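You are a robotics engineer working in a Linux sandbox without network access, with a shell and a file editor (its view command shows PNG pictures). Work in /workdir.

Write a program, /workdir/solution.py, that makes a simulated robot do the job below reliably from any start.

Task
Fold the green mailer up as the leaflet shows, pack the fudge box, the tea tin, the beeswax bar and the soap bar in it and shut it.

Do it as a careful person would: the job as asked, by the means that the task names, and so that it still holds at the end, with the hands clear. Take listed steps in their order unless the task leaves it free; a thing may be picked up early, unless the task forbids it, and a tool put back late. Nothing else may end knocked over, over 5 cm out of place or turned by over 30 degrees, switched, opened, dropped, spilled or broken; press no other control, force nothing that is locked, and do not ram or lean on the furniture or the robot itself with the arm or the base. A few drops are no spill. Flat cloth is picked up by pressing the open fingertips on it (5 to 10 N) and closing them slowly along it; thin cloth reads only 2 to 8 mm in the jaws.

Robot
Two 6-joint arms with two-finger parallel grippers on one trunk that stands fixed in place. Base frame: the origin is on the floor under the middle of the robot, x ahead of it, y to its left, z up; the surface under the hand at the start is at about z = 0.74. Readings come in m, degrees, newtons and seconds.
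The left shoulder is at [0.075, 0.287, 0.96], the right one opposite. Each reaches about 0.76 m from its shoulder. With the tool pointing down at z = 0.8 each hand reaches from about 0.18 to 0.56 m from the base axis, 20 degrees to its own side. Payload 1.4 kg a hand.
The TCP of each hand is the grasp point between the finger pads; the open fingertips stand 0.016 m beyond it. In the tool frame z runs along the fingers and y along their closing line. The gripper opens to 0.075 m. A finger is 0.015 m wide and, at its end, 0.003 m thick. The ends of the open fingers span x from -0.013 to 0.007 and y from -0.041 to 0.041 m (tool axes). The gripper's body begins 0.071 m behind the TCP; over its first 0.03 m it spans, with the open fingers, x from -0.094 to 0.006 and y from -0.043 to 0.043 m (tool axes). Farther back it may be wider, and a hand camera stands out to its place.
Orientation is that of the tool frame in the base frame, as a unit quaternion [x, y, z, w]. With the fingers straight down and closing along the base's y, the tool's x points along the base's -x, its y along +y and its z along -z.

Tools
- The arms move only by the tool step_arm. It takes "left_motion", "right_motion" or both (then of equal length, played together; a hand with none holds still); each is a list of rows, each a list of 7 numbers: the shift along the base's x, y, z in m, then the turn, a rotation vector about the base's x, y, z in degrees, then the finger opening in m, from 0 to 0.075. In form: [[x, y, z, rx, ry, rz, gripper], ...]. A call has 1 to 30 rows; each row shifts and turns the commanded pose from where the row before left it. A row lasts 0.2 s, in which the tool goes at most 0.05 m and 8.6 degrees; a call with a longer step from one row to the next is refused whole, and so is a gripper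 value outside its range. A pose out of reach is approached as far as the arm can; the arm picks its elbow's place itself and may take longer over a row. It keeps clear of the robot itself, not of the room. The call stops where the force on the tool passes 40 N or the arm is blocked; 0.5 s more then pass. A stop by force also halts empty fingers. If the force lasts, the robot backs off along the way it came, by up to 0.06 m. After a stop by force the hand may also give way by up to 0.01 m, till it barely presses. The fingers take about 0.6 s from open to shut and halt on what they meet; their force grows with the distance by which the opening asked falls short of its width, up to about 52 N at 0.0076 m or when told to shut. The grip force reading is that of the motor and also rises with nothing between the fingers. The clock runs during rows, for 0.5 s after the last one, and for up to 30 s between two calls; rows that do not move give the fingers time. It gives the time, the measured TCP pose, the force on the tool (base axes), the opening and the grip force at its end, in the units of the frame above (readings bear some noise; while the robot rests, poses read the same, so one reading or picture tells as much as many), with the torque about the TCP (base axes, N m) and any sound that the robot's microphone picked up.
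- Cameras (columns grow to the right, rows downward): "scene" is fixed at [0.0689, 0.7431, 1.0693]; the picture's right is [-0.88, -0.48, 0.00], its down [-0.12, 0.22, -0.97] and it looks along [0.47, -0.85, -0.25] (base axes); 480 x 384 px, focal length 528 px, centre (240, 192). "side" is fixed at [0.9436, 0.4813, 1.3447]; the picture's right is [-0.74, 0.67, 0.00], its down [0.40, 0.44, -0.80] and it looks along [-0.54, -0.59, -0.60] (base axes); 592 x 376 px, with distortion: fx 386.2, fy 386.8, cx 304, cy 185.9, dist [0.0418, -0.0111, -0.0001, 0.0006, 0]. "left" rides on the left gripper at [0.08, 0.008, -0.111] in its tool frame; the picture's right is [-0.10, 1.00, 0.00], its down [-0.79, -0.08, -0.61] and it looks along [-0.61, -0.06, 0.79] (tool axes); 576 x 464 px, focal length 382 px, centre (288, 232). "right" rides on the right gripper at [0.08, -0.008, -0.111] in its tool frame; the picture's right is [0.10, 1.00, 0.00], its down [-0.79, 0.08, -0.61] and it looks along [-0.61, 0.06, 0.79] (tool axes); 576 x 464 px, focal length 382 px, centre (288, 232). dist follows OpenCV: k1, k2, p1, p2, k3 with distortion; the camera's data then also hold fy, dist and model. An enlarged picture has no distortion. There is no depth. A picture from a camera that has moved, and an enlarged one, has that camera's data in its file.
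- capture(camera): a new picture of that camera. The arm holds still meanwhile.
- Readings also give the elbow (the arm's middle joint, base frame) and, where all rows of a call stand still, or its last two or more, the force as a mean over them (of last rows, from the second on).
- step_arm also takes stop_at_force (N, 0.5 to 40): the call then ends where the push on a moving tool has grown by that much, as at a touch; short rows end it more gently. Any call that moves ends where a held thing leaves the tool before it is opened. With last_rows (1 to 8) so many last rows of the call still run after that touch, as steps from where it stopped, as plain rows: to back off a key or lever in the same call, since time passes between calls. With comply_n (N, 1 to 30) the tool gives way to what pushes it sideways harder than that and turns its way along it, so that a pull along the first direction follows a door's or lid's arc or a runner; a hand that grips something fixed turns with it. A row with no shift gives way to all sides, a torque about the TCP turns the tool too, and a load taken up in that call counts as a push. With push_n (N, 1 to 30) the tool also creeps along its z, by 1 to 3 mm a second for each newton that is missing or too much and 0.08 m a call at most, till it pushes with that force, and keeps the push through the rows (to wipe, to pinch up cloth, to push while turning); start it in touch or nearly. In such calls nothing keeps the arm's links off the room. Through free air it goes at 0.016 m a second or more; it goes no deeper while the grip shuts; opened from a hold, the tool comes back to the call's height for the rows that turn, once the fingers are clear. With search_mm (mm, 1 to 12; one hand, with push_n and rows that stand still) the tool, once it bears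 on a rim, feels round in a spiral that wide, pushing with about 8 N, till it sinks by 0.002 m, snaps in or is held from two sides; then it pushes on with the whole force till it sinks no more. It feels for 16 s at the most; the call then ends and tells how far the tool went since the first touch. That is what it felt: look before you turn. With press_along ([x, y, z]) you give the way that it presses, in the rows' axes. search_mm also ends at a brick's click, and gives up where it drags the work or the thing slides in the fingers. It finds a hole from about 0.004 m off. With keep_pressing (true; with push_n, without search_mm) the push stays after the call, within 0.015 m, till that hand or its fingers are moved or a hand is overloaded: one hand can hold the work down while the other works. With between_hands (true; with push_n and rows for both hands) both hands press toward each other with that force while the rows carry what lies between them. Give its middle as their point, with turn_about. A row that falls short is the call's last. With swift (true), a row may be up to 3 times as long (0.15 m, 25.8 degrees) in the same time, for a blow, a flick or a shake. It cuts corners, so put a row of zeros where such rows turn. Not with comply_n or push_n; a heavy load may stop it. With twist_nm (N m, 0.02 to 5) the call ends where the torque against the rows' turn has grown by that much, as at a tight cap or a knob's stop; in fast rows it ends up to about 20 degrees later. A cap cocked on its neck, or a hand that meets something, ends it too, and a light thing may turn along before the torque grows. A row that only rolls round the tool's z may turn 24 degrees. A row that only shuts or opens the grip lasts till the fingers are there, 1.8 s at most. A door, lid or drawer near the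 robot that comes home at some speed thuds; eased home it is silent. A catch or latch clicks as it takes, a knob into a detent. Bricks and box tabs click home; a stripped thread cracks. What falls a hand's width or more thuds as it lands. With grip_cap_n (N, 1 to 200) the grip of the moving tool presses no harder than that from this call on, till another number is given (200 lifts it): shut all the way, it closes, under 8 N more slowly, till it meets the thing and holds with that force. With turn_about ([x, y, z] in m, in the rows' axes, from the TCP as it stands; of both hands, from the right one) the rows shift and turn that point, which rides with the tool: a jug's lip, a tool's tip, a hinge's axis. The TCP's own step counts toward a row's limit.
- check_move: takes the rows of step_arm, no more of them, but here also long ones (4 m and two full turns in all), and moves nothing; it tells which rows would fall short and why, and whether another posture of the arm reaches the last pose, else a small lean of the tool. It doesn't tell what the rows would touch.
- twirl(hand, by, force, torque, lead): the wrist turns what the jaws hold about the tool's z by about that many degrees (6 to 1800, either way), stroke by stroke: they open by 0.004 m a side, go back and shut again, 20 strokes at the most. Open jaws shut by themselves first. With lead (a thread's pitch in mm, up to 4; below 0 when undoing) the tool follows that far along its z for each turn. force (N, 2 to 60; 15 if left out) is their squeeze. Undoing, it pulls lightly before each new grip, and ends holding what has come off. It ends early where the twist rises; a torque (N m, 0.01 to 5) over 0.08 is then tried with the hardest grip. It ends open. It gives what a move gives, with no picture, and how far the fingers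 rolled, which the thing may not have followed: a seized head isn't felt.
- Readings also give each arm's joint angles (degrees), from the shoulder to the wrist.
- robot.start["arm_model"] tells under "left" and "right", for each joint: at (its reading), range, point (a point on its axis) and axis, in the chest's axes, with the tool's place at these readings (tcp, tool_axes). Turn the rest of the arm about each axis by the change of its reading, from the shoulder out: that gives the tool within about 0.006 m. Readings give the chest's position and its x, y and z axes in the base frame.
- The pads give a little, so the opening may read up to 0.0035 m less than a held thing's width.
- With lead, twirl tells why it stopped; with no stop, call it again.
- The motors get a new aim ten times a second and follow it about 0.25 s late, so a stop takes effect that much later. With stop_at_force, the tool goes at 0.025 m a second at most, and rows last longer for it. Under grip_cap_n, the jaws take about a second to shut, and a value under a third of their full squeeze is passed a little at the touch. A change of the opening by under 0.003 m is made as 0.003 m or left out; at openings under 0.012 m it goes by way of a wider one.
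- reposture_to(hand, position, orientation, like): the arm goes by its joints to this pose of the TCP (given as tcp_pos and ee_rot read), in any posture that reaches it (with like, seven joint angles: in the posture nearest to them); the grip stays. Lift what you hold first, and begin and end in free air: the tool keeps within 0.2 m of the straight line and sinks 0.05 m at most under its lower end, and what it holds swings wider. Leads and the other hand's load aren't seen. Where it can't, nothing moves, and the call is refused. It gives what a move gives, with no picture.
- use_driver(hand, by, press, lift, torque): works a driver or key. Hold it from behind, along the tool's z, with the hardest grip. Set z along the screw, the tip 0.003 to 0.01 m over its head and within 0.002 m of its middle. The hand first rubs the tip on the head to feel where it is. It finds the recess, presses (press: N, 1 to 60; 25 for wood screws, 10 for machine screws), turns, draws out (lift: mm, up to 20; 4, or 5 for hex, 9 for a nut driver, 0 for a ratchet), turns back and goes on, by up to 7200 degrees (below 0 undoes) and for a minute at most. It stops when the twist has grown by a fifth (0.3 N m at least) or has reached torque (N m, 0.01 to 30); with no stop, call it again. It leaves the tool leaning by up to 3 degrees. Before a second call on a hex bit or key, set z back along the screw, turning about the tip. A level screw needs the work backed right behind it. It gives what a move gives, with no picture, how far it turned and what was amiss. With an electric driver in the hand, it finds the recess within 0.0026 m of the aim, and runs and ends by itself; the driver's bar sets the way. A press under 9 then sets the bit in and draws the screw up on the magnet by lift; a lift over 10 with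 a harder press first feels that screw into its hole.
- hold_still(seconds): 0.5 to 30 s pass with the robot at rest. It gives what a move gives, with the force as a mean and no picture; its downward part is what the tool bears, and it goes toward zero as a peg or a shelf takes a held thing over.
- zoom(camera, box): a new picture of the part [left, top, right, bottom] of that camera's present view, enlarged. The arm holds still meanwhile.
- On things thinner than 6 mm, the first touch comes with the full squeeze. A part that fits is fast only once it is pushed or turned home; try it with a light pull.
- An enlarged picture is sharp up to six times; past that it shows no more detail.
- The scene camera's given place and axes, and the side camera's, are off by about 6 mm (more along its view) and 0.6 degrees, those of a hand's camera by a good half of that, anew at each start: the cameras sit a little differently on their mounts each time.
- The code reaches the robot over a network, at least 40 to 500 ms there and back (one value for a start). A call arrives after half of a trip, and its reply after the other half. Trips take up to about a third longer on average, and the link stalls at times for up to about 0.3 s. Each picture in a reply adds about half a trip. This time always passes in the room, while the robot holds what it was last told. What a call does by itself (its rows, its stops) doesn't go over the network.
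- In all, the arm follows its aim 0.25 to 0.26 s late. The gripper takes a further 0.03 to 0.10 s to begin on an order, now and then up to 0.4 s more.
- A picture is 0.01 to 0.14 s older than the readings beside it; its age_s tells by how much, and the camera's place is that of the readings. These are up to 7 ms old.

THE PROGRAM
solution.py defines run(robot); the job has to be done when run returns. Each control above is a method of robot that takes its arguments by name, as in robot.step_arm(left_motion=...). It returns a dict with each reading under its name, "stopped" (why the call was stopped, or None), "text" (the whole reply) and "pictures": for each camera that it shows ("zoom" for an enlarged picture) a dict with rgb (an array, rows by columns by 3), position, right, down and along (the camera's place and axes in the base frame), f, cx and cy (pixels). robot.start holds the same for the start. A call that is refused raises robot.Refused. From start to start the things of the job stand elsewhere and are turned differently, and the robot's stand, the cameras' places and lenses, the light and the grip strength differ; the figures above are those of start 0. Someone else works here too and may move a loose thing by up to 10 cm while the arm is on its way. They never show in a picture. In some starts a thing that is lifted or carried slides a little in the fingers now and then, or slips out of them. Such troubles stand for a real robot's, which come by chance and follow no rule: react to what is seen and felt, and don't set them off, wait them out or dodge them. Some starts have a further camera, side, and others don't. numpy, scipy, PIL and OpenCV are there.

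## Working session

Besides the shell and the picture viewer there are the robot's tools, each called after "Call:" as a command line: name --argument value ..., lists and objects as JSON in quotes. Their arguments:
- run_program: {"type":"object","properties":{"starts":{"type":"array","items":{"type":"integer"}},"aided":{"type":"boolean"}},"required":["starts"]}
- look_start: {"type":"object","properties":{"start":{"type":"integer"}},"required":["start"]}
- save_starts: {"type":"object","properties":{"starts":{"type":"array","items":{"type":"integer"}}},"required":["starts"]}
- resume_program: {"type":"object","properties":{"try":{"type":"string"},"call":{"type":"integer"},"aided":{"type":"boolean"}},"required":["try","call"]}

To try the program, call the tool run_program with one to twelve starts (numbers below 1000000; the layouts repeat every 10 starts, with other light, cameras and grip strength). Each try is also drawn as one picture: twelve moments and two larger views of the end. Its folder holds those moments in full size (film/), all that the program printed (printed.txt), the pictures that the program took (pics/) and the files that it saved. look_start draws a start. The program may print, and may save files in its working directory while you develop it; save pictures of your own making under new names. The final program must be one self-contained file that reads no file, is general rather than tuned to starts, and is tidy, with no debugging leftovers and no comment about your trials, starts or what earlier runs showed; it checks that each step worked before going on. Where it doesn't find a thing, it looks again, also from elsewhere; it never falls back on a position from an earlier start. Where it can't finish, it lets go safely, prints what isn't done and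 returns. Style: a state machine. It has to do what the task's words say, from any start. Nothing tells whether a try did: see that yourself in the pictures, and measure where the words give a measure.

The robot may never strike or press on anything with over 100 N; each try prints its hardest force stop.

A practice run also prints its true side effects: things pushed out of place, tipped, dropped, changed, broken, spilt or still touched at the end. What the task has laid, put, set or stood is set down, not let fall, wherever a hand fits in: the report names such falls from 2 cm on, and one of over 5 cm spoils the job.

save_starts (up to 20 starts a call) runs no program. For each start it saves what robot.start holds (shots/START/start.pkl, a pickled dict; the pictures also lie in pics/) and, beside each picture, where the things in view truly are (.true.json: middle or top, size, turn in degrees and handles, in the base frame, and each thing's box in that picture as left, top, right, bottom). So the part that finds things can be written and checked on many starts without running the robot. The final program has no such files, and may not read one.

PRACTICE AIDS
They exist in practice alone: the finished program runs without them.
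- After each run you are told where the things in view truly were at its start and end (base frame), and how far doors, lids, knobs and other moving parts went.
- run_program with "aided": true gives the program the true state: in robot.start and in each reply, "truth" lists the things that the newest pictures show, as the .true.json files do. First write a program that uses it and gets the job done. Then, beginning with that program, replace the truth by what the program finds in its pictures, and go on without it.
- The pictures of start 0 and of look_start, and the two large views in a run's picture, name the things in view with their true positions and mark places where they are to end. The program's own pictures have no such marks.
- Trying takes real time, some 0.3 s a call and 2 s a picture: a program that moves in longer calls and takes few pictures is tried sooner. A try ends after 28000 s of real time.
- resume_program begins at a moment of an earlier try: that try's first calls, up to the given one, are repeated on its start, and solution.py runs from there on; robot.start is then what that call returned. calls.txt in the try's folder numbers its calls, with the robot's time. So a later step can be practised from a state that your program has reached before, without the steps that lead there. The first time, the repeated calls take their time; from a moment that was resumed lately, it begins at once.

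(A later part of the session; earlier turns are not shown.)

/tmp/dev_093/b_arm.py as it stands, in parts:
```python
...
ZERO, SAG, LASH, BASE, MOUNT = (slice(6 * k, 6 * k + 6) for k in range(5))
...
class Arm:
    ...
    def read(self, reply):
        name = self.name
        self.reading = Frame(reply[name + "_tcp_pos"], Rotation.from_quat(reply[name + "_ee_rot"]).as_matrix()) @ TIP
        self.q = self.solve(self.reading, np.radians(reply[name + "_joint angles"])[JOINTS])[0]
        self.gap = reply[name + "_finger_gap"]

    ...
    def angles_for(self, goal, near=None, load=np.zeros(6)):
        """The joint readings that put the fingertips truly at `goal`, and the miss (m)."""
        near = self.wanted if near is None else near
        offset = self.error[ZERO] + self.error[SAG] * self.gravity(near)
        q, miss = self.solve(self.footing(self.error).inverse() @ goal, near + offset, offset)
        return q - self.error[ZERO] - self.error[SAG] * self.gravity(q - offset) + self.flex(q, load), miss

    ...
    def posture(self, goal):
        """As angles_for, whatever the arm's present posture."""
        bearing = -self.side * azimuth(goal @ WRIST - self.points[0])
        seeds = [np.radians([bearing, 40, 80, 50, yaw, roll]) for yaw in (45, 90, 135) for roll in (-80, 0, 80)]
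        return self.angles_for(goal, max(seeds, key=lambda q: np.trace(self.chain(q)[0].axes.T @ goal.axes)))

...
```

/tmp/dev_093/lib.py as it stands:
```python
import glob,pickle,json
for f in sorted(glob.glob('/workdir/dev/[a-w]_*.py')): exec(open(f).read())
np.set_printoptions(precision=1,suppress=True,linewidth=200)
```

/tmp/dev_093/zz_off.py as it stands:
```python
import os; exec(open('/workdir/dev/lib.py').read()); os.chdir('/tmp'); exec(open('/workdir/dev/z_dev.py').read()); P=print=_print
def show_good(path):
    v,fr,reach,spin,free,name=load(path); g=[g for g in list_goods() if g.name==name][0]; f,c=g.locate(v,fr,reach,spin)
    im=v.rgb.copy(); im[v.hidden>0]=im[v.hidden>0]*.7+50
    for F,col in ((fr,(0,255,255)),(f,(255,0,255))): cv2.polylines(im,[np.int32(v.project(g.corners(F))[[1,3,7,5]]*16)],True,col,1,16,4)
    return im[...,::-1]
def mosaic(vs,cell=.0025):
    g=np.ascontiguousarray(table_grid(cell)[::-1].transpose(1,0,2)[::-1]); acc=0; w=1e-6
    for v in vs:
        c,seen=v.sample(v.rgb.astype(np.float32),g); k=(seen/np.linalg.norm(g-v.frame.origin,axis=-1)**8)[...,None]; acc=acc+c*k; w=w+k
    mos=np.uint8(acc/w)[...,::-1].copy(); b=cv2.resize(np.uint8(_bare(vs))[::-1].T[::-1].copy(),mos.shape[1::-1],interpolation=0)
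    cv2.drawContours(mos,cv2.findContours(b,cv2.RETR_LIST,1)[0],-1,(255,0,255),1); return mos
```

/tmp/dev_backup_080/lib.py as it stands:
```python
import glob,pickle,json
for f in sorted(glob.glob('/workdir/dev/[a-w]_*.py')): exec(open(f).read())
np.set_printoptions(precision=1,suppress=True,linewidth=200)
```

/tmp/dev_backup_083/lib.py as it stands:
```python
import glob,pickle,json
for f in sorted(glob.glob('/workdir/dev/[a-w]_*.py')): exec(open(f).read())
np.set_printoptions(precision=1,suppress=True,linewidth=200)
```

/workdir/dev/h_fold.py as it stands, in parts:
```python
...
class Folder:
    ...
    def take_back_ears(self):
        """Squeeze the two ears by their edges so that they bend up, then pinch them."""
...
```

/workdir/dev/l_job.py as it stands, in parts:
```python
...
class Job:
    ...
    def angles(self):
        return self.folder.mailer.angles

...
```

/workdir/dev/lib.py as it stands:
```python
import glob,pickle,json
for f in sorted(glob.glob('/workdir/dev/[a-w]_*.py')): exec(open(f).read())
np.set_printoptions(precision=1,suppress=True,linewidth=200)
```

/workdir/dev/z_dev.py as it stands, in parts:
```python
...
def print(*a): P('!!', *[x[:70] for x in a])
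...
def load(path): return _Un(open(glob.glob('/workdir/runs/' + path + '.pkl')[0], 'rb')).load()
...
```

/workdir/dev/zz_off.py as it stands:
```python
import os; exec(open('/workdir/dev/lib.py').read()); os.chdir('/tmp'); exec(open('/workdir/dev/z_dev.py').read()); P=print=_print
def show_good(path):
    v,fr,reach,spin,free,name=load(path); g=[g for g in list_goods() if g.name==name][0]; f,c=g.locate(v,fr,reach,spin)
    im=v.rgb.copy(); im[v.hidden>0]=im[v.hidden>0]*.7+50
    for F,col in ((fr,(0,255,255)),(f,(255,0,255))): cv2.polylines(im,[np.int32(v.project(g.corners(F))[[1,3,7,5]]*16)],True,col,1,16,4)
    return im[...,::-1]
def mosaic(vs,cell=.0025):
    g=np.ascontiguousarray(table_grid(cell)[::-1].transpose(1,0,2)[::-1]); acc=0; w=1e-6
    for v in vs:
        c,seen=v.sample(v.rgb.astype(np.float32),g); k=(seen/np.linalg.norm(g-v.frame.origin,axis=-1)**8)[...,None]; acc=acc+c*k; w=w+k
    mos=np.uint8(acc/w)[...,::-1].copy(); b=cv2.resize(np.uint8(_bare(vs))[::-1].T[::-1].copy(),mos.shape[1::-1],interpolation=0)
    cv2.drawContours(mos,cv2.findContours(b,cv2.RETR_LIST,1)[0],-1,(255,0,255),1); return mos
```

```bash
cd /workdir; ./lv 093_start31 238 250 200; cat > /tmp/b.py <<'EOF'
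exec(open('/workdir/dev/zz_off.py').read())
class Rec:
    def __init__(s,rig): s.arms=rig.arms; s.left,s.right=rig.left,rig.right; s.log=[]
    def move(s,ways,*a,**k):
        fr=sys._getframe(1)
        for a,w in ways.items():
            for st in (w if isinstance(w,list) else [w]):
                q,miss=a.posture(st.frame); q2,miss2=a.angles_for(st.frame)
                if miss>.0005 or miss2>.0005 or len(s.log)<4: print(fr.f_lineno,a.name[0],np.round(st.frame.origin*1000),f'{miss*1000:.1f} {miss2*1000:.1f}',np.degrees(q),np.degrees(q2), 'z',np.round(st.frame.axes[:,2]*100))
                s.log.append(1); a.q=a.wanted=a.command=q
    travel=move
    def settle(s,*a,**k): pass
    def check_pinch(s,*a): pass
for p in ('094_start40/c_256','093_start31/c_240'):
    job,TT=load(p); f=job.folder; print(p,job.state,f.mailer.tilt,f.mailer.angles['back'],f.mailer.frame.origin*1000); print(np.degrees(f.rig.left.range.T)); print(np.degrees(f.rig.left.error[:6]),f.rig.left.error[BASE][:3]*1000,np.degrees(f.rig.right.error[:6]),f.rig.right.error[BASE][:3]*1000)
    f.rig=Rec(f.rig); f.take_back_ears()
EOF
python3 /tmp/b.py | cut -c1-200 | head -50
```

```text
 [238] .start_front r [63.9 -106.2 83.6] m[-1 -1 1] r0 g75.0 F3 | 388 8 755 -91.0 t12 back=11
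 see 392 8 -90 t12 err [4 0] 1 sh 0.87 back=10
 [241] .fold_front r [64.9 -107.4 23.5] m[0 -2 -1] r0 g75.0 F3 | 388 8 755 -91.0 t12 back=11
 [243] stopped in row 5 (right hand): the held thing left the tool (reset) [0.0, -0.2, 0.5] [-0.4, -0.8, 0.1]
 [244] .fold_front r [65.3 -82.7 26.1] m[0 -2 -2] r2 g24.8 F2 | 389 8 753 -91.0 t10 back=10 front=25
 [245] .fold_front r [64.4 -72. 31.3] m[-1 9 3] r2 g2.8 P[2 -4 -1] F4 | 388 8 749 -91.0 t7 back=7 front=52
 [246] .fold_front r [63.3 22.6 144.6] m[-2 10 -3] r3 g2.4 P[1 2 0] F7 | 431 7 804 -91.0 t70 back=70 front=34 Louter=2
 [247] .fold_front r [63.7 -45.2 98.4] m[-1 10 0] r2 g2.4 P[2 -4 3] F11 | 401 8 782 -91.0 t37 back=36 front=36
 [248] .let_go l [-48.4 103.5 67.9] m[-3 -6 -9] r2 g0.0 F1 | 392 4 780 -92.0 t35 front=40 back=35
 [249] .fold_front l [-264.9 -66.1 230.2] m[-4 -4 -5] r2 g74.8 F2 | 391 4 780 -92.0 t35 front=41 back=34
 [250] .fold_front r [70.7 -90.8 18.7] m[6 -10 -9] r3 g2.8 P[1 1 -3] F5 | 371 0 742 -92.0 front=64 back=27
094_start40/c_256 raise_back -17.39901626563631 17.598216067390688 [365.3   0.2 760.3]
[[-148.  -88.    2.  -88.    2. -118.]
 [ 173.  118.  175.   88.  178.  118.]]
[ 0.3 -0.  -0.  -0.7  1.7 -2.1] [1.4 3.1 0.9] [-0.1  0.   0.5  0.2 -0.9 -2.9] [9.1 5.9 2.4]
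226 l [430. 160. 804.] 6.6 6.6 [ 9.  69.4 45.  88.2 61.6  1.7] [ 9.  69.3 45.1 88.1 61.6  1.7] z [-51. -35. -79.]
226 r [ 430. -159.  804.] 5.2 5.2 [ 9.1 69.1 45.9 88.  64.9  0.8] [ 9.1 69.1 46.  88.  64.9  0.8] z [-51.  35. -78.]
227 l [470. 152. 766.] 11.3 11.4 [ 8.8 81.2 27.2 88.  61.2  4.3] [ 8.7 80.6 28.3 87.3 61.2  4.3] z [-51. -35. -79.]
227 r [ 470. -151.  766.] 9.9 10.0 [ 8.9 80.8 28.4 87.9 64.5  3.3] [ 8.9 80.3 29.3 87.3 64.5  3.4] z [-51.  35. -78.]
229 l [470. 150. 754.] 11.0 11.1 [ 9.  83.7 24.9 88.  61.1  4.4] [ 9.  83.2 25.9 87.4 61.1  4.4] z [-51. -35. -79.]
229 l [470. 150. 754.] 11.0 11.1 [ 9.  83.7 24.9 88.  61.1  4.4] [ 9.  83.2 25.9 87.4 61.1  4.4] z [-51. -35. -79.]
229 r [ 470. -149.  754.] 9.6 9.7 [ 9.2 83.3 26.1 87.9 64.4  3.4] [ 9.2 82.9 26.9 87.4 64.4  3.5] z [-51.  35. -78.]
229 r [ 470. -149.  754.] 9.6 9.7 [ 9.2 83.3 26.1 87.9 64.4  3.4] [ 9.2 82.9 26.9 87.4 64.4  3.5] z [-51.  35. -78.]
231 l [470. 150. 754.] 11.0 11.1 [ 9.  83.7 24.9 88.  61.1  4.4] [ 9.  83.2 25.9 87.4 61.1  4.4] z [-51. -35. -79.]
231 l [470. 140. 754.] 11.2 11.2 [10.  84.3 23.7 88.  60.6  5.6] [10.  83.8 24.7 87.4 60.6  5.6] z [-51. -35. -79.]
231 l [470. 140. 754.] 11.2 11.2 [10.  84.3 23.7 88.  60.6  5.6] [10.  83.8 24.6 87.4 60.6  5.6] z [-51. -35. -79.]
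231 r [ 470. -149.  754.] 9.6 9.7 [ 9.2 83.3 26.1 87.9 64.4  3.4] [ 9.2 82.9 26.9 87.4 64.4  3.5] z [-51.  35. -78.]
231 r [ 470. -139.  754.] 9.7 9.8 [10.2 83.8 25.  87.9 63.9  4.6] [10.2 83.4 25.8 87.4 63.9  4.7] z [-51.  35. -78.]
231 r [ 470. -139.  754.] 9.7 9.8 [10.2 83.8 25.  87.9 63.9  4.6] [10.2 83.4 25.8 87.4 63.9  4.7] z [-51.  35. -78.]
232 l [470. 139. 765.] 11.4 11.5 [10.  82.2 25.4 88.  60.5  5.8] [10.  81.8 26.4 87.4 60.5  5.8] z [-51. -35. -79.]
232 l [470. 137. 775.] 11.7 11.8 [10.2 80.4 26.9 88.  60.3  6.2] [10.2 79.9 27.8 87.4 60.3  6.3] z [-51. -35. -79.]
232 l [470. 132. 785.] 12.0 12.1 [10.6 78.7 27.9 88.  60.   6.9] [10.6 78.3 28.7 87.4 60.   6.9] z [-51. -35. -79.]
232 r [ 470. -139.  765.] 9.9 10.0 [10.2 81.7 26.8 87.9 63.8  4.8] [10.2 81.4 27.5 87.4 63.8  4.9] z [-51.  35. -78.]
232 r [ 470. -136.  775.] 10.2 10.3 [10.5 79.8 28.2 87.9 63.6  5.2] [10.4 79.5 28.9 87.4 63.6  5.3] z [-51.  35. -78.]
232 r [ 470. -132.  785.] 10.6 10.7 [10.8 78.2 29.2 87.9 63.3  5.9] [10.8 77.8 29.9 87.4 63.3  6. ] z [-51.  35. -78.]
233 l [470. 128. 792.] 12.3 12.4 [11.  77.7 28.3 88.  59.6  7.6] [11.  77.2 29.2 87.4 59.6  7.6] z [-51. -35. -79.]
233 l [470. 122. 798.] 12.6 12.7 [11.5 76.8 28.6 87.9 59.3  8.4] [11.5 76.4 29.4 87.4 59.3  8.4] z [-51. -35. -79.]
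233 l [470. 116. 804.] 12.9 13.0 [12.1 76.2 28.5 87.9 58.9  9.3] [12.1 75.8 29.3 87.4 58.9  9.3] z [-51. -35. -79.]
233 r [ 470. -127.  792.] 10.9 11.0 [11.3 77.1 29.8 87.9 63.   6.6] [11.3 76.7 30.5 87.4 63.   6.6] z [-51.  35. -78.]
233 r [ 470. -122.  799.] 11.2 11.3 [11.8 76.2 30.  87.8 62.6  7.4] [11.8 75.8 30.7 87.4 62.6  7.4] z [-51.  35. -78.]
233 r [ 470. -115.  804.] 11.5 11.6 [12.4 75.5 30.  87.8 62.2  8.3] [12.4 75.2 30.7 87.4 62.2  8.3] z [-51.  35. -78.]
234 l [470. 130. 799.] 12.6 12.7 [10.8 76.1 29.7 88.  59.7  7.5] [10.8 75.7 30.4 87.5 59.7  7.5] z [-51. -35. -79.]
234 r [ 470. -129.  800.] 11.1 11.2 [11.  75.5 31.1 87.9 63.   6.5] [11.  75.2 31.7 87.4 63.   6.6] z [-51.  35. -78.]
235 l [467. 122. 780.] 11.5 11.6 [11.7 80.1 26.6 88.  59.5  7.8] [11.7 79.6 27.5 87.4 59.5  7.9] z [-51. -35. -79.]
235 r [ 467. -122.  779.] 10.0 10.1 [12.  79.5 28.1 87.9 62.8  6.9] [12.  79.2 28.7 87.4 62.8  6.9] z [-51.  35. -78.]
236 l [467. 122. 780.] 11.5 11.6 [11.7 80.1 26.6 88.  59.5  7.8] [11.7 79.6 27.5 87.4 59.5  7.9] z [-51. -35. -79.]
236 r [ 467. -122.  779.] 10.0 10.1 [12.  79.5 28.1 87.9 62.8  6.9] [12.  79.2 28.8 87.4 62.8  6.9] z [-51.  35. -78.]Traceback (most recent call last):
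  File "/tmp/b.py", line 15, in <module>
    job,TT=load(p); f=job.folder; print(p,job.state,f.mailer.tilt,f.mailer.angles['back'],f.mailer.frame.origin*1000); print(np.degrees(f.rig.left.range.T)); print(np.degrees(f.rig.left.error[:6]),f.rig.left.error[BASE][:3]*1000,np.degrees(f.rig.right.error[:6]),f.rig.right.error[BASE][:3]*1000)
           ~~~~^^^
  File "<string>", line 53, in load
IndexError: list index out of range
```

```bash
cd /workdir; grep -H -B3 "== raise_back" runs/0[89]*/log.txt | grep " see" | cut -c1-130 | tail -12; ./lv 093_start31 274 300 210
```

```text
runs/089_start4/log.txt- see 381 -2 -90 t0 err [-6  7] -0 sh 0.71 front=83 back=77 LfE=-4 LbE=17 RfE=-6 RbE=17
runs/093_start31/log.txt- see 382 1 -90 t0 err [5 2] 0 sh 0.80 front=84 back=26 LfE=-5 RfE=-6
runs/093_start31/log.txt- see 380 0 -90 t0 err [6 2] -0 sh 0.76 front=84 back=75 LfE=-6 LbE=17 RfE=-6 RbE=17
runs/093_start33/log.txt- see 384 -1 -90 t1 err [10  5] 0 sh 0.78 front=83 back=23 LfE=-6 RfE=-6
runs/094_start40/log.txt- see 365 0 -90 t17 err [2 5] 0 sh 0.61 front=81 back=18
runs/094_start40/log.txt- see 365 0 -90 t17 err [2 5] 0 sh 0.61 front=81 back=18 LfE=-5 RfE=-6
runs/094_start42/log.txt- see 361 2 -90 t17 err [3 7] -0 sh 0.67 front=82 back=18
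runs/094_start42/log.txt- see 361 1 -90 t17 err [3 6] -0 sh 0.70 front=84 back=17 LfE=-7 RfE=-6
runs/094_start43/log.txt- see 365 0 -89 t18 err [ 5 12] 1 sh 0.69 front=81 back=18
runs/094_start43/log.txt- see 365 0 -89 t18 err [ 5 12] 1 sh 0.73 front=82 back=18 LfE=-5 RfE=-7
runs/094_start45/log.txt- see 364 1 -89 t0 err [1 8] -0 sh 0.80 front=83 back=23 LfE=-5 RfE=-7
runs/094_start45/log.txt- see 382 1 -90 t0 err [0 7] 0 sh 0.69 front=82 back=76 LfE=-5 LbE=15 RfE=-7 RbE=18
 [275] .take_back_ears travel lr | 377 -1 742 -90.0 
 [276] .take_back_ears l [-147.3 98.7 26.2] m[-2 3 1] r1 g60.0 F6 ; r [147.1 96.5 26.7] m[2 1 2] r0 g59.6 F8 | 377 -1 742 -90.0 
 [280] .take_back_ears l [-145.6 96.3 12.4] m[-2 0 -1] r0 g59.8 P[0 0 -3] F7 ; r [145.4 98. 16. ] m[2 2 3] r0 g59.6 P[0 0 -4] F6 | 377 -1 742 -90.0 
 [281] .take_back_ears l [-133.6 97.1 12.7] m[0 1 0] r0 g60.2 P[3 0 -1] F6 ; r [134.7 96.9 16.1] m[1 1 0] r0 g60.0 P[-3 0 -1] F9 | 377 -1 742 -90.0 
 [282] .take_back_ears l [-126.7 83.7 38.2] m[-1 1 -2] r0 g60.0 P[3 0 1] F7 ; r [125.5 83.3 41.8] m[0 0 -2] r0 g60.0 P[-2 0 0] F6 | 375 0 745 -90.0 t3 RbE=31 LbE=29
 [283] .take_back_ears l [-107.1 73. 54.8] m[3 -2 -3] r1 g60.0 P[1 0 1] F2 ; r [104.3 74.7 59. ] m[-5 0 -2] r1 g59.8 P[-1 0 1] F6 | 375 -1 742 -90.0 LbE=55 RbE=57 back=25
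 [284] .take_back_ears l [-117.3 74.5 51.5] m[6 -2 -2] r1 g14.0 P[0 0 1] F6 ; r [118.6 75.8 53.8] m[-5 -1 -3] r1 g14.4 P[0 0 1] F6 | 374 -1 742 -90.0 RbE=66 LbE=67 back=26
 [285] .take_back_ears l [-125.8 83.8 46.7] m[-4 -1 -4] r2 g14.0 P[1 0 0] F6 ; r [126.5 85.3 46.7] m[5 1 -4] r1 g14.4 P[-1 0 0] F6 | 381 -1 742 -90.0 RbE=54 LbE=56
 [286] .take_back_ears l [-120.1 83.2 49.6] m[2 -2 -1] r0 g2.0 F5 ; r [122.4 84.6 49.8] m[0 0 -1] r0 g2.0 F6 | 382 -3 743 -89.0 t1 RbE=66 LbE=65
 [287] .overfold l [-126.4 61.8 49. ] m[-1 -2 -4] r1 g2.0 P[-1 -1 0] F5 ; r [125.7 62.3 49.5] m[0 -1 -4] r1 g2.0 P[1 0 0] F5 | 379 -1 742 -90.0 RbE=60 LbE=60
 [288] .overfold l [-138.1 54.4 45.9] m[1 -4 -4] r1 g2.0 P[-1 -1 -1] F4 ; r [140.3 53.8 46.7] m[-2 -4 -3] r1 g2.0 P[1 -1 -1] F3 | 374 -2 745 -90.0 t3 RbE=30 LbE=30
 [289] .overfold l [-143.3 67.4 45.7] m[1 -2 -6] r1 g2.0 P[-2 -1 -1] F6 ; r [145.6 67. 47.2] m[-2 -1 -4] r1 g2.0 P[2 -2 -1] F4 | 374 -2 747 -90.0 t5 RbE=-8 LbE=-9
 [290] .overfold l [-144.3 45.7 36.6] m[-1 -9 -6] r2 g2.0 P[0 0 -7] F5 ; r [144.5 44.7 37.3] m[-2 -8 -5] r2 g2.0 P[2 0 -6] F5 | 361 -1 741 -90.0 RbE=-14 LbE=-15
 [291] .overfold l [-142.7 31.2 30. ] m[1 -9 -3] r2 g2.0 P[1 3 -13] F18 ; r [143.4 31.4 31.7] m[-3 -8 -1] r2 g2.2 P[0 2 -13] F18 | 361 -1 741 -90.0 RbE=-15 LbE=-16
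 [292] .overfold l [-142.4 28.1 29. ] m[1 -7 1] r5 g4.2 P[2 5 -15] F24 ; r [143.3 29. 31.4] m[-2 -5 4] r4 g5.0 P[-1 4 -16] F22 | 361 -1 741 -90.0 RbE=-16 LbE=-17
 [293] .overfold l [-143. 64.7 37.9] m[1 -3 -2] r1 g2.0 P[-1 0 -1] F3 ; r [146.3 63.4 37.4] m[-1 -4 -2] r0 g2.0 P[1 0 0] F4 | 371 -2 743 -90.0 t1 RbE=-8 LbE=-9
 [294] .overfold l [-143.8 66.7 39.2] m[1 -1 -1] r1 g2.0 P[0 0 0] F4 ; r [146.3 68.2 39.1] m[-1 1 -1] r0 g2.0 P[0 0 0] F3 | 375 -3 744 -89.0 t1 RbE=-8 LbE=-9
 [295] .overfold l [-139.4 54. 42.3] m[1 0 -1] r0 g2.0 F3 ; r [140.4 52. 41.6] m[0 -2 -1] r1 g2.0 F3 | 376 -2 743 -91.0 t1 RbE=30 LbE=30
 [296] .drop_ears l [-140.4 55. 41.8] m[0 1 -1] r0 g30.0 F4 ; r [141.4 53.2 41.5] m[1 -1 -1] r0 g30.0 F3 | 375 -2 741 -91.0 RbE=16 LbE=19
 [297] .drop_ears l [-177.5 38.7 112.2] m[0 0 0] r0 g30.0 F2 ; r [177.7 38.1 111.6] m[0 -1 -1] r0 g30.0 F2 | 374 -2 741 -90.0 RbE=16 LbE=16
 [298] .stand_back travel lr | 374 -2 741 -90.0 RfE=-6 LfE=-5 RbE=16
 see 380 0 -90 t0 err [6 2] -0 sh 0.76 front=84 back=75 LfE=-6 LbE=17 RfE=-6 RbE=17
== raise_back @300
== fold_ears @300
```

```bash
cd /workdir; for s in 40 42 43 45; do grep "fold_front" runs/094_start$s/log.txt | sed 's/  */ /g' | cut -c1-150 | sed -n '3,5p;7,8p'; echo; done; grep -c . /tmp/dev_093/h_fold.py; diff <(sed -n '/def fold_front/,/def take_front/p' /tmp/dev_093/h_fold.py) <(sed -n '/def fold_front/,/def take_front/p' dev/h_fold.py); for r in runs/0[89]*/log.txt; do echo $r $(grep "fold_front" $r | grep -o "back=[0-9]*" | sort -t= -k2 -n | tail -1); done | grep back=
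```

```text
 [222] .fold_front r [ 67.4 -79.9 35.5] m[2 1 8] r3 g2.8 P[ -8 10 -23] F27 | 380 -17 741 -90.0 front=58
 [223] .fold_front r [ 65.3 8.1 148.1] m[ 0 -5 1] r1 g2.6 P[ 0 3 -1] F8 | 408 -17 796 -90.0 t55 back=54 front=52
 [224] .fold_front r [ 64.7 -57.5 96.2] m[ 0 -2 -2] r1 g2.6 P[ 0 -1 -1] F6 | 385 -16 769 -90.0 t24 back=24 front=51 Louter=2
 [227] .fold_front r [ 56.6 -73.7 38.2] m[-8 7 10] r3 g2.8 P[ -2 2 -10] F16 | 389 -14 742 -93.0 front=59 back=20
 [228] .fold_front r [ 58.3 -28.1 33.8] m[-7 19 9] r4 g2.6 P[ 0 -3 -20] F21 | 389 -14 742 -93.0 front=129 back=20

 [294] .fold_front r [ 67.1 -82. 33.7] m[ 2 -1 6] r2 g4.8 P[ -8 8 -21] F27 | 388 -19 741 -92.0 front=54
 [295] .fold_front r [ 65.7 8. 147.8] m[ 1 -5 0] r1 g2.6 P[ 0 4 -1] F8 | 416 -20 796 -92.0 t55 back=54 front=53 Louter=2
 [296] .fold_front r [ 66.3 -57. 97.6] m[ 1 -1 0] r1 g2.6 P[ 0 0 -3] F7 | 394 -18 770 -92.0 t25 back=25 front=50 Louter=2
 [299] .fold_front r [ 58.7 -76.8 36.4] m[-6 4 8] r2 g2.6 P[ -2 3 -12] F16 | 391 -14 741 -94.0 front=60 back=19
 [300] .fold_front r [ 58. -34.5 32.4] m[-7 13 8] r3 g2.6 P[ 0 -2 -19] F19 | 391 -14 742 -94.0 front=130 back=19

 [204] .fold_front r [ 63.8 -81.6 36.2] m[-1 -1 8] r2 g4.6 P[ -6 9 -21] F27 | 394 -10 741 -89.0 front=55
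 [205] .fold_front r [ 63.8 10.5 148.4] m[-1 -2 1] r1 g3.0 P[ 0 4 -2] F9 | 424 -10 797 -88.0 t55 back=55 front=53 Louter=2
 [206] .fold_front r [ 65.1 -55.5 97.9] m[0 0 0] r1 g3.3 P[ 0 0 -2] F5 | 401 -11 770 -88.0 t26 back=25 front=50 Louter=2
 [209] .fold_front r [ 59.9 -76.3 34.4] m[-5 4 7] r2 g3.6 P[ 0 2 -8] F16 | 399 -13 741 -92.0 front=59 back=20
 [210] .fold_front r [ 62.4 -47.9 18. ] m[-3 0 -6] r2 g3.0 P[ 2 1 -14] F14 | 399 -13 741 -92.0 front=131 back=20

 [191] .fold_front r [ 60.5 -76.3 31.3] m[-5 4 3] r2 g2.3 P[ 2 -3 -2] F5 | 391 -10 744 -91.0 t2 back=2 front=58
 [192] .fold_front r [ 61.1 21.3 148. ] m[-4 8 0] r2 g2.3 P[ 0 2 -1] F8 | 431 -10 803 -91.0 t66 back=66 front=39 Louter=2 Router=2
 [193] .fold_front r [ 62.4 -49.7 98.6] m[-3 6 1] r1 g2.3 P[ 1 -2 0] F7 | 402 -10 778 -91.0 t33 back=32 front=42 Router=2 Louter=2
 [196] .fold_front r [ 67.5 -84.4 27.5] m[ 2 -4 0] r2 g2.3 P[ -3 5 -11] F14 | 382 -17 741 -92.0 front=64 back=24
 [197] .fold_front r [ 67.6 -58.7 21.6] m[ 2 -11 -3] r4 g2.3 P[ 2 3 -15] F15 | 382 -17 741 -92.0 front=135 back=24

356
runs/086_start4/log.txt back=67
runs/087_start4/log.txt back=7
runs/088_start4/log.txt back=67
runs/093_start31/log.txt back=70
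runs/093_start33/log.txt back=65
runs/094_start40/log.txt back=54
runs/094_start42/log.txt back=54
runs/094_start43/log.txt back=55
runs/094_start45/log.txt back=66
```

```bash
cd /workdir; ./lv 094_start40 201 232 170; echo; ./lv 094_start45 184 192 170; ./lv 094_start43 168 204 140 | grep -v "\.start_front\|\.hold"
```

```text
 [201] .tour r [355.9 -65. 235.8] m[3 1 1] r0 g75.0 F3 | 375 -13 742 -92.0 
 tour s2 l1 l1 l3 l1 r2 r4 r1 r0
== start_front @201
 [202] .hold travel l | 375 -13 742 -92.0 
 [203] .hold l [-46.6 109.9 17.9] m[-1 1 1] r0 g0.0 F1 | 375 -13 742 -92.0 
 [204] .hold l [-48.2 106. 7.3] m[-3 -3 1] r1 g0.0 P[1 1 -3] F6 | 375 -13 742 -92.0 
 [205] .hold l [-46.8 107.7 8.3] m[-2 -1 2] r1 g0.0 P[1 1 -21] F23 | 375 -13 742 -92.0 
 [206] .start_front r [67. -105.4 80.7] m[2 0 -2] r1 g75.0 F2 | 375 -13 742 -92.0 
 see 374 -7 -92 t0 err [-1 6] 0 sh 0.76 
 [209] .lift_front r [60.8 -98.5 18.1] m[-1 1 2] r0 g75.0 F2 | 375 -13 742 -92.0 
 [211] .lift_front r [61.8 -99. 11.1] m[0 1 9] r0 g74.8 F10 | 375 -13 742 -92.0 
 [212] .lift_front r [61.8 -97.9 3.5] m[0 0 1] r0 g75.0 P[0 0 -3] F5 | 375 -13 742 -92.0 
 [213] .lift_front r [63.1 -95.1 3.7] m[2 -3 0] r1 g75.0 P[-3 9 -15] F18 | 375 -13 742 -92.0 
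 [214] .lift_front r [64. -49.7 114.2] m[2 2 -1] r1 g75.0 P[-3 7 -2] F13 | 389 -15 781 -91.0 t36 back=35 front=6
 [215] .lift_front r [61.4 -91.2 64.1] m[-1 1 -2] r0 g75.0 F4 | 378 -15 752 -91.0 t9 back=9
 [216] .start_front r [64.6 -105.5 83.5] m[0 0 1] r1 g75.0 F3 | 378 -15 752 -91.0 t9 back=9
 see 376 -9 -91 t9 err [-2 6] -0 sh 0.74 back=9
 [219] .fold_front r [66.8 -105. 22.6] m[2 0 -2] r0 g75.0 F2 | 378 -15 752 -91.0 t9 back=9
 [221] .fold_front r [71.8 -95.4 18.6] m[7 -15 -9] r4 g26.0 F6 | 379 -17 745 -90.0 t3 back=3 front=20
 [222] .fold_front r [67.4 -79.9 35.5] m[2 1 8] r3 g2.8 P[-8 10 -23] F27 | 380 -17 741 -90.0 front=58
 [223] .fold_front r [65.3 8.1 148.1] m[0 -5 1] r1 g2.6 P[0 3 -1] F8 | 408 -17 796 -90.0 t55 back=54 front=52
 [224] .fold_front r [64.7 -57.5 96.2] m[0 -2 -2] r1 g2.6 P[0 -1 -1] F6 | 385 -16 769 -90.0 t24 back=24 front=51 Louter=2
 [225] .let_go l [-46.1 112.2 80.3] m[-1 2 4] r1 g0.0 F2 | 384 -16 769 -90.0 t24 front=52 back=24
 [226] .fold_front l [-275.5 -49.3 237. ] m[3 2 2] r1 g75.0 F4 | 384 -16 769 -91.0 t24 front=52 back=24
 [227] .fold_front r [56.6 -73.7 38.2] m[-8 7 10] r3 g2.8 P[-2 2 -10] F16 | 389 -14 742 -93.0 front=59 back=20
 [228] .fold_front r [58.3 -28.1 33.8] m[-7 19 9] r4 g2.6 P[0 -3 -20] F21 | 389 -14 742 -93.0 front=129 back=20
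 [229] .fold_front r [58.7 -59. 42.6] m[-6 11 11] r3 g2.6 P[-2 1 -9] F6 | 389 -14 741 -93.0 front=82 back=20
 [230] .fold_front r [62.9 -65.1 37.7] m[-2 5 6] r2 g39.6 F2 | 389 -14 742 -93.0 front=66 back=20
 [231] .fold_front r [65.2 -77.5 155. ] m[0 -2 4] r0 g39.6 F2 | 389 -14 742 -93.0 front=66 back=20

 [186] .fold_front r [67.7 -105.8 24.1] m[3 0 -1] r0 g74.9 F4 | 392 -10 754 -91.0 t11 back=11
 [189] stopped in row 5 (right hand): the held thing left the tool (reset) [1.8, -1.1, 1.5] [-0.6, -0.6, 1.0]
 [190] .fold_front r [63.4 -87.4 26. ] m[-2 -7 -2] r2 g23.6 F7 | 392 -10 749 -90.0 t6 back=6 front=28
 [191] .fold_front r [60.5 -76.3 31.3] m[-5 4 3] r2 g2.3 P[2 -3 -2] F5 | 391 -10 744 -91.0 t2 back=2 front=58
 [192] .fold_front r [61.1 21.3 148. ] m[-4 8 0] r2 g2.3 P[0 2 -1] F8 | 431 -10 803 -91.0 t66 back=66 front=39 Louter=2 Router=2
 [168] .tour r [366.7 -91. 234.4] m[1 -1 -1] r0 g74.9 F4 | 387 -7 742 -90.0 
 tour s4 l0 l1 l1 l1 r1 r3 r3 r1
== start_front @168
 see 390 6 -90 t0 err [3 13] -0 sh 0.86 
 [177] .lift_front r [61.5 -99.7 16.1] m[0 0 0] r0 g74.9 F2 | 387 -7 742 -90.0 
 [178] .lift_front r [61.7 -99.9 0.9] m[0 0 -1] r0 g74.9 F2 | 387 -7 742 -90.0 
 [179] .lift_front r [64.3 -95.3 -0.9] m[2 -4 -3] r1 g74.9 P[-2 5 2] F10 | 387 -7 742 -90.0 
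 [180] .lift_front r [42.5 -15.3 132.6] m[-19 36 9] r9 g74.9 P[0 -1 1] F3 | 387 -7 742 -90.0 
 [181] .lift_front r [64.4 -88.9 74.8] m[2 2 1] r1 g74.9 F4 | 387 -7 742 -90.0 
 see 391 5 -90 t0 err [4 12] -0 sh 0.86 
 [185] .lift_front r [62.4 -98.1 16.2] m[0 2 0] r0 g74.9 F2 | 387 -7 742 -90.0 
 [186] .lift_front r [65.6 -100.5 0.2] m[4 -1 -2] r1 g74.9 F3 | 387 -7 742 -90.0 
 [187] .lift_front r [64.2 -95.5 0.2] m[2 -4 -2] r1 g74.9 P[-2 5 1] F8 | 387 -7 742 -90.0 
 [188] .lift_front r [41.7 -16.6 131.9] m[-20 34 9] r9 g74.9 P[0 -1 1] F2 | 387 -7 742 -90.0 
 [189] .lift_front r [64.6 -88.8 75.2] m[3 2 1] r1 g74.9 F4 | 387 -7 742 -90.0 
 see 391 5 -90 t0 err [4 12] -0 sh 0.87 
 [193] .lift_front r [63.6 -99.7 17.3] m[2 1 1] r0 g74.9 F3 | 387 -7 742 -90.0 
 [195] .lift_front r [62.6 -101.6 2.7] m[1 -3 0] r1 g74.9 P[0 1 -2] F5 | 387 -7 741 -90.0 
 [196] .lift_front r [61.2 -94.2 4.5] m[-1 -2 2] r1 g74.9 P[-2 9 -16] F18 | 387 -7 742 -90.0 
 [197] .lift_front r [63.6 -51.4 111.8] m[2 1 -3] r1 g74.9 P[-3 7 -1] F12 | 402 -10 779 -89.0 t34 back=34 front=6
 [198] .lift_front r [64.7 -93.1 63.4] m[3 -1 -2] r1 g74.9 F3 | 391 -10 751 -89.0 t8 back=8
 see 394 3 -89 t8 err [3 13] -0 sh 0.87 back=8
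 [202] .fold_front r [65.3 -106.1 24.1] m[0 -1 -1] r0 g74.9 F2 | 391 -10 751 -89.0 t8 back=8
 [203] .fold_front r [68.9 -97.6 15.9] m[4 -17 -12] r4 g26.4 F6 | 392 -12 743 -88.0 t1 front=22
 [204] .fold_front r [63.8 -81.6 36.2] m[-1 -1 8] r2 g4.6 P[-6 9 -21] F27 | 394 -10 741 -89.0 front=55
```

```bash
cd /workdir; sed -n '/def shove/,$p' dev/g_place.py; grep -n "tilt" dev/[a-y]*.py | grep "\.tilt"; ./lb 094_start45 150| uniq | tail -42 | grep -v "blank \|place_blank@"; ./lv 094_start42 54 170 200 | grep -v "\.scan\|stand_back\|back_off"
```

```text
    def shove(self, frame, push):
        """Carry out a push; returns the arm and where the blank should now lie."""
        rig, poses = self.rig, [self.after(flat(frame.origin), flat(frame.axes[:, 0]), share, push) for share in np.linspace(0, 1, 5)]
        place, facing = poses[2]
        middle = upright(place + facing * self.spot[push], TABLE)
        arm = min(rig.arms.values(), key=lambda arm: np.linalg.norm(arm.points[0] - middle))
        along = 1j * self.inward[push]
        along *= np.sign((facing * along / flat(middle - arm.points[0])).real)

        def finger(pose, back, height):
            point = upright(pose[0] + pose[1] * (self.spot[push] - back * self.inward[push]), TABLE + height)
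            return arm.outreach(Frame(point, aim(np.angle(pose[1] * along, deg=True))))

        rig.move({arm: [Stop(finger(poses[0], 0.014, 0.08), SHUT), Stop(finger(poses[0], 0.014, 0.012))]}, 0.2)
        rig.settle(arm, within=0.002)
        rig.move({arm: [Stop(finger(poses[0], 0.014, 0), force=-2 * Z)]
                  + [Stop(finger(pose, -0.001, 0), force=-2 * Z) for pose in poses]
                  + [Stop(finger(poses[-1], -0.001, 0), force=-2 * Z), Stop(finger(poses[-1], 0.012, 0.01))]}, 0.06, rest=0)
        rig.move({arm: Stop(finger(poses[-1], 0.012, 0.08))}, 0.2, rest=0)
        return arm, Frame(upright(poses[-1][0], TABLE), turn(Z, np.angle(poses[-1][1], deg=True)))
dev/h_fold.py:125:        rig, arm, mailer, start = self.rig, self.rig.right, self.mailer.rocked(0), max(self.mailer.tilt, 0)
dev/h_fold.py:271:        self.overfold("front", [[(max(-self.mailer.tilt, 0) / 2, 75), (0, 82), (0, 92)]])
# 094_start45
 wake@0 calibrate@3
 calibrate@35 find_goods@35
 scan bees [ 314 -258] 77 e[0 7] -0; tea [498 477] -34 e[ 2 11] 0; soap [ 373 -350] 10 e[1 7] 1; fudg [513 303] 41 e[ 1 11] -0;
 recalibrate@115 start_front@141
 [189] stopped in row 5 (right hand): the held thing left the tool (reset) [1.8, -1.1, 1.5] [-0.6, -0.6, 1.0]
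 start_front@204 raise_front@204,223 raise_back@223,251 fold_ears@251,278,308 roll_sides@308
 [338] stopped in row 13 (right hand): the held thing left the tool (reset) [0.0, 0.1, 0.7] [0.5, 0.1, 0.2]
 roll_sides@365
 [378] stopped in row 13 (right hand): the force on the tool passed its limit at 40 N (reset) [0.0, 0.3, -0.5] [-0.7, -0.3, 2.6]
!! roll sides: the arm stopped short: stopped in row 13 (right hand): the
 roll_sides@378
 [403] stopped in row 3 (right hand): the force on the tool passed its limit at 45 N (reset) [-0.6, 0.0, 0.8] [-0.7, -1.1, 2.2]
!! roll sides: the arm stopped short: stopped in row 3 (right hand): the 
 roll_sides@403
 [438] stopped in row 13 (right hand): the force on the tool passed its limit at 40 N (reset) [0.4, -0.2, 0.3] [-1.1, 0.4, 2.6]
!! roll sides: the arm stopped short: stopped in row 13 (right hand): the
 roll_sides@438
 [474] stopped in row 3 (right hand): the force on the tool passed its limit at 41 N (reset) [0.3, 0.2, 0.7] [-0.7, -0.4, 2.6]
!! roll sides: the arm stopped short: stopped in row 3 (right hand): the 
 roll_sides@474
 [511] stopped in row 3 (right hand): the force on the tool passed its limit at 46 N (reset) [-0.2, 0.3, -0.4] [0.7, -0.5, 3.5]
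!! roll sides: the arm stopped short: stopped in row 3 (right hand): the 
STOPPED at roll_sides

 scan bees [430 -222] -58 e[6 5] -0;
== clear_table @73
 [74] .hover travel r | 363 98 741 -114.0 
 [75] .hover r [262.7 182.1 56.9] m[-1 1 1] r0 g74.7 F2 | 363 98 741 -114.0 
 loc bees [429 -225] -57 e[5 2] 1 c0.08 d[2 -2]
!! clear table: the beeswax bar is not where it was
== clear_table @76
 scan bees [431 -219] -58 e[7 8] 0;
== clear_table @100
 [101] .hover travel r | 363 98 741 -114.0 
 [102] .hover r [261.1 181.3 56.8] m[0 0 1] r0 g75.1 F2 | 363 98 741 -114.0 
 loc bees [429 -224] -58 e[5 3] 0 c0.18 d[3 -4]
 [104] .pick r [272.1 188.6 30.5] m[1 0 1] r1 g58.1 F3 | 363 98 741 -114.0 
 [106] .pick r [272.9 193.8 8.6] m[-2 0 1] r0 g58.1 F1 | 363 98 741 -114.0 
 [107] .pick r [274.4 192.8 5.6] m[0 -1 -2] r1 g35.5 F2 | 363 98 741 -114.0 
 [108] stopped in row 3 (right hand): the held thing left the tool (reset) [2.7, -0.4, 1.9] [1.1, 0.4, -2.2]
 [109] .pick r [274. 193. 37.1] m[0 -1 -1] r1 g12.9 F3 | 363 98 741 -114.0 
!! clear table: the beeswax bar is not in the fingers
== clear_table @109
 scan bees [430 -220] -58 e[7 7] 0;
== clear_table @132
 [133] .hover travel r | 363 98 741 -114.0 
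 [134] .hover r [261.2 179.9 55.7] m[-1 -1 0] r0 g75.1 F2 | 363 98 741 -114.0 
 loc bees [428 -224] -58 e[5 3] 0 c0.12 d[3 -4]
!! clear table: the beeswax bar is not where it was
== clear_table @135
 scan bees [428 -221] -58 e[5 6] 0;
== clear_table @158
 [159] .hover travel r | 363 98 741 -114.0 
 [160] .hover r [263. 180.3 56.3] m[-1 0 1] r0 g74.7 F3 | 363 98 741 -114.0 
 loc bees [428 -224] -58 e[5 3] 0 c0.23 d[2 -2]
 [162] .pick r [271.6 187.8 29. ] m[0 1 0] r0 g58.1 F2 | 363 98 741 -114.0 
 [163] .pick r [274.5 192.6 8.5] m[-1 0 0] r0 g58.1 F2 | 363 98 741 -114.0 
 [164] .pick r [276.4 192. 6. ] m[1 -1 -2] r0 g35.5 F1 | 363 98 741 -114.0 
 [165] .pick r [276.7 191.8 36.7] m[2 -1 -1] r0 g35.5 F3 | 363 98 741 -114.0 
 [166] .park travel r | 363 98 741 -114.0 
 [167] .put r [486.8 235.6 31.4] m[0 -1 -1] r0 g35.5 F1 | 363 98 741 -114.0 
 [168] .put r [487.1 234.1 7. ] m[0 -2 -1] r0 g35.5 P[0 0 -1] F5 | 363 98 741 -114.0 
 [169] .put r [486.8 234.1 6.8] m[0 -2 -1] r0 g42.5 F3 | 363 98 741 -114.0 
 [170] .put r [486.3 230.2 93.1] m[-1 -1 0] r0 g42.5 F4 | 363 98 741 -114.0 
 put bees [380 -435] -23 e[6 3] 0 t0
== clear_table @170
```

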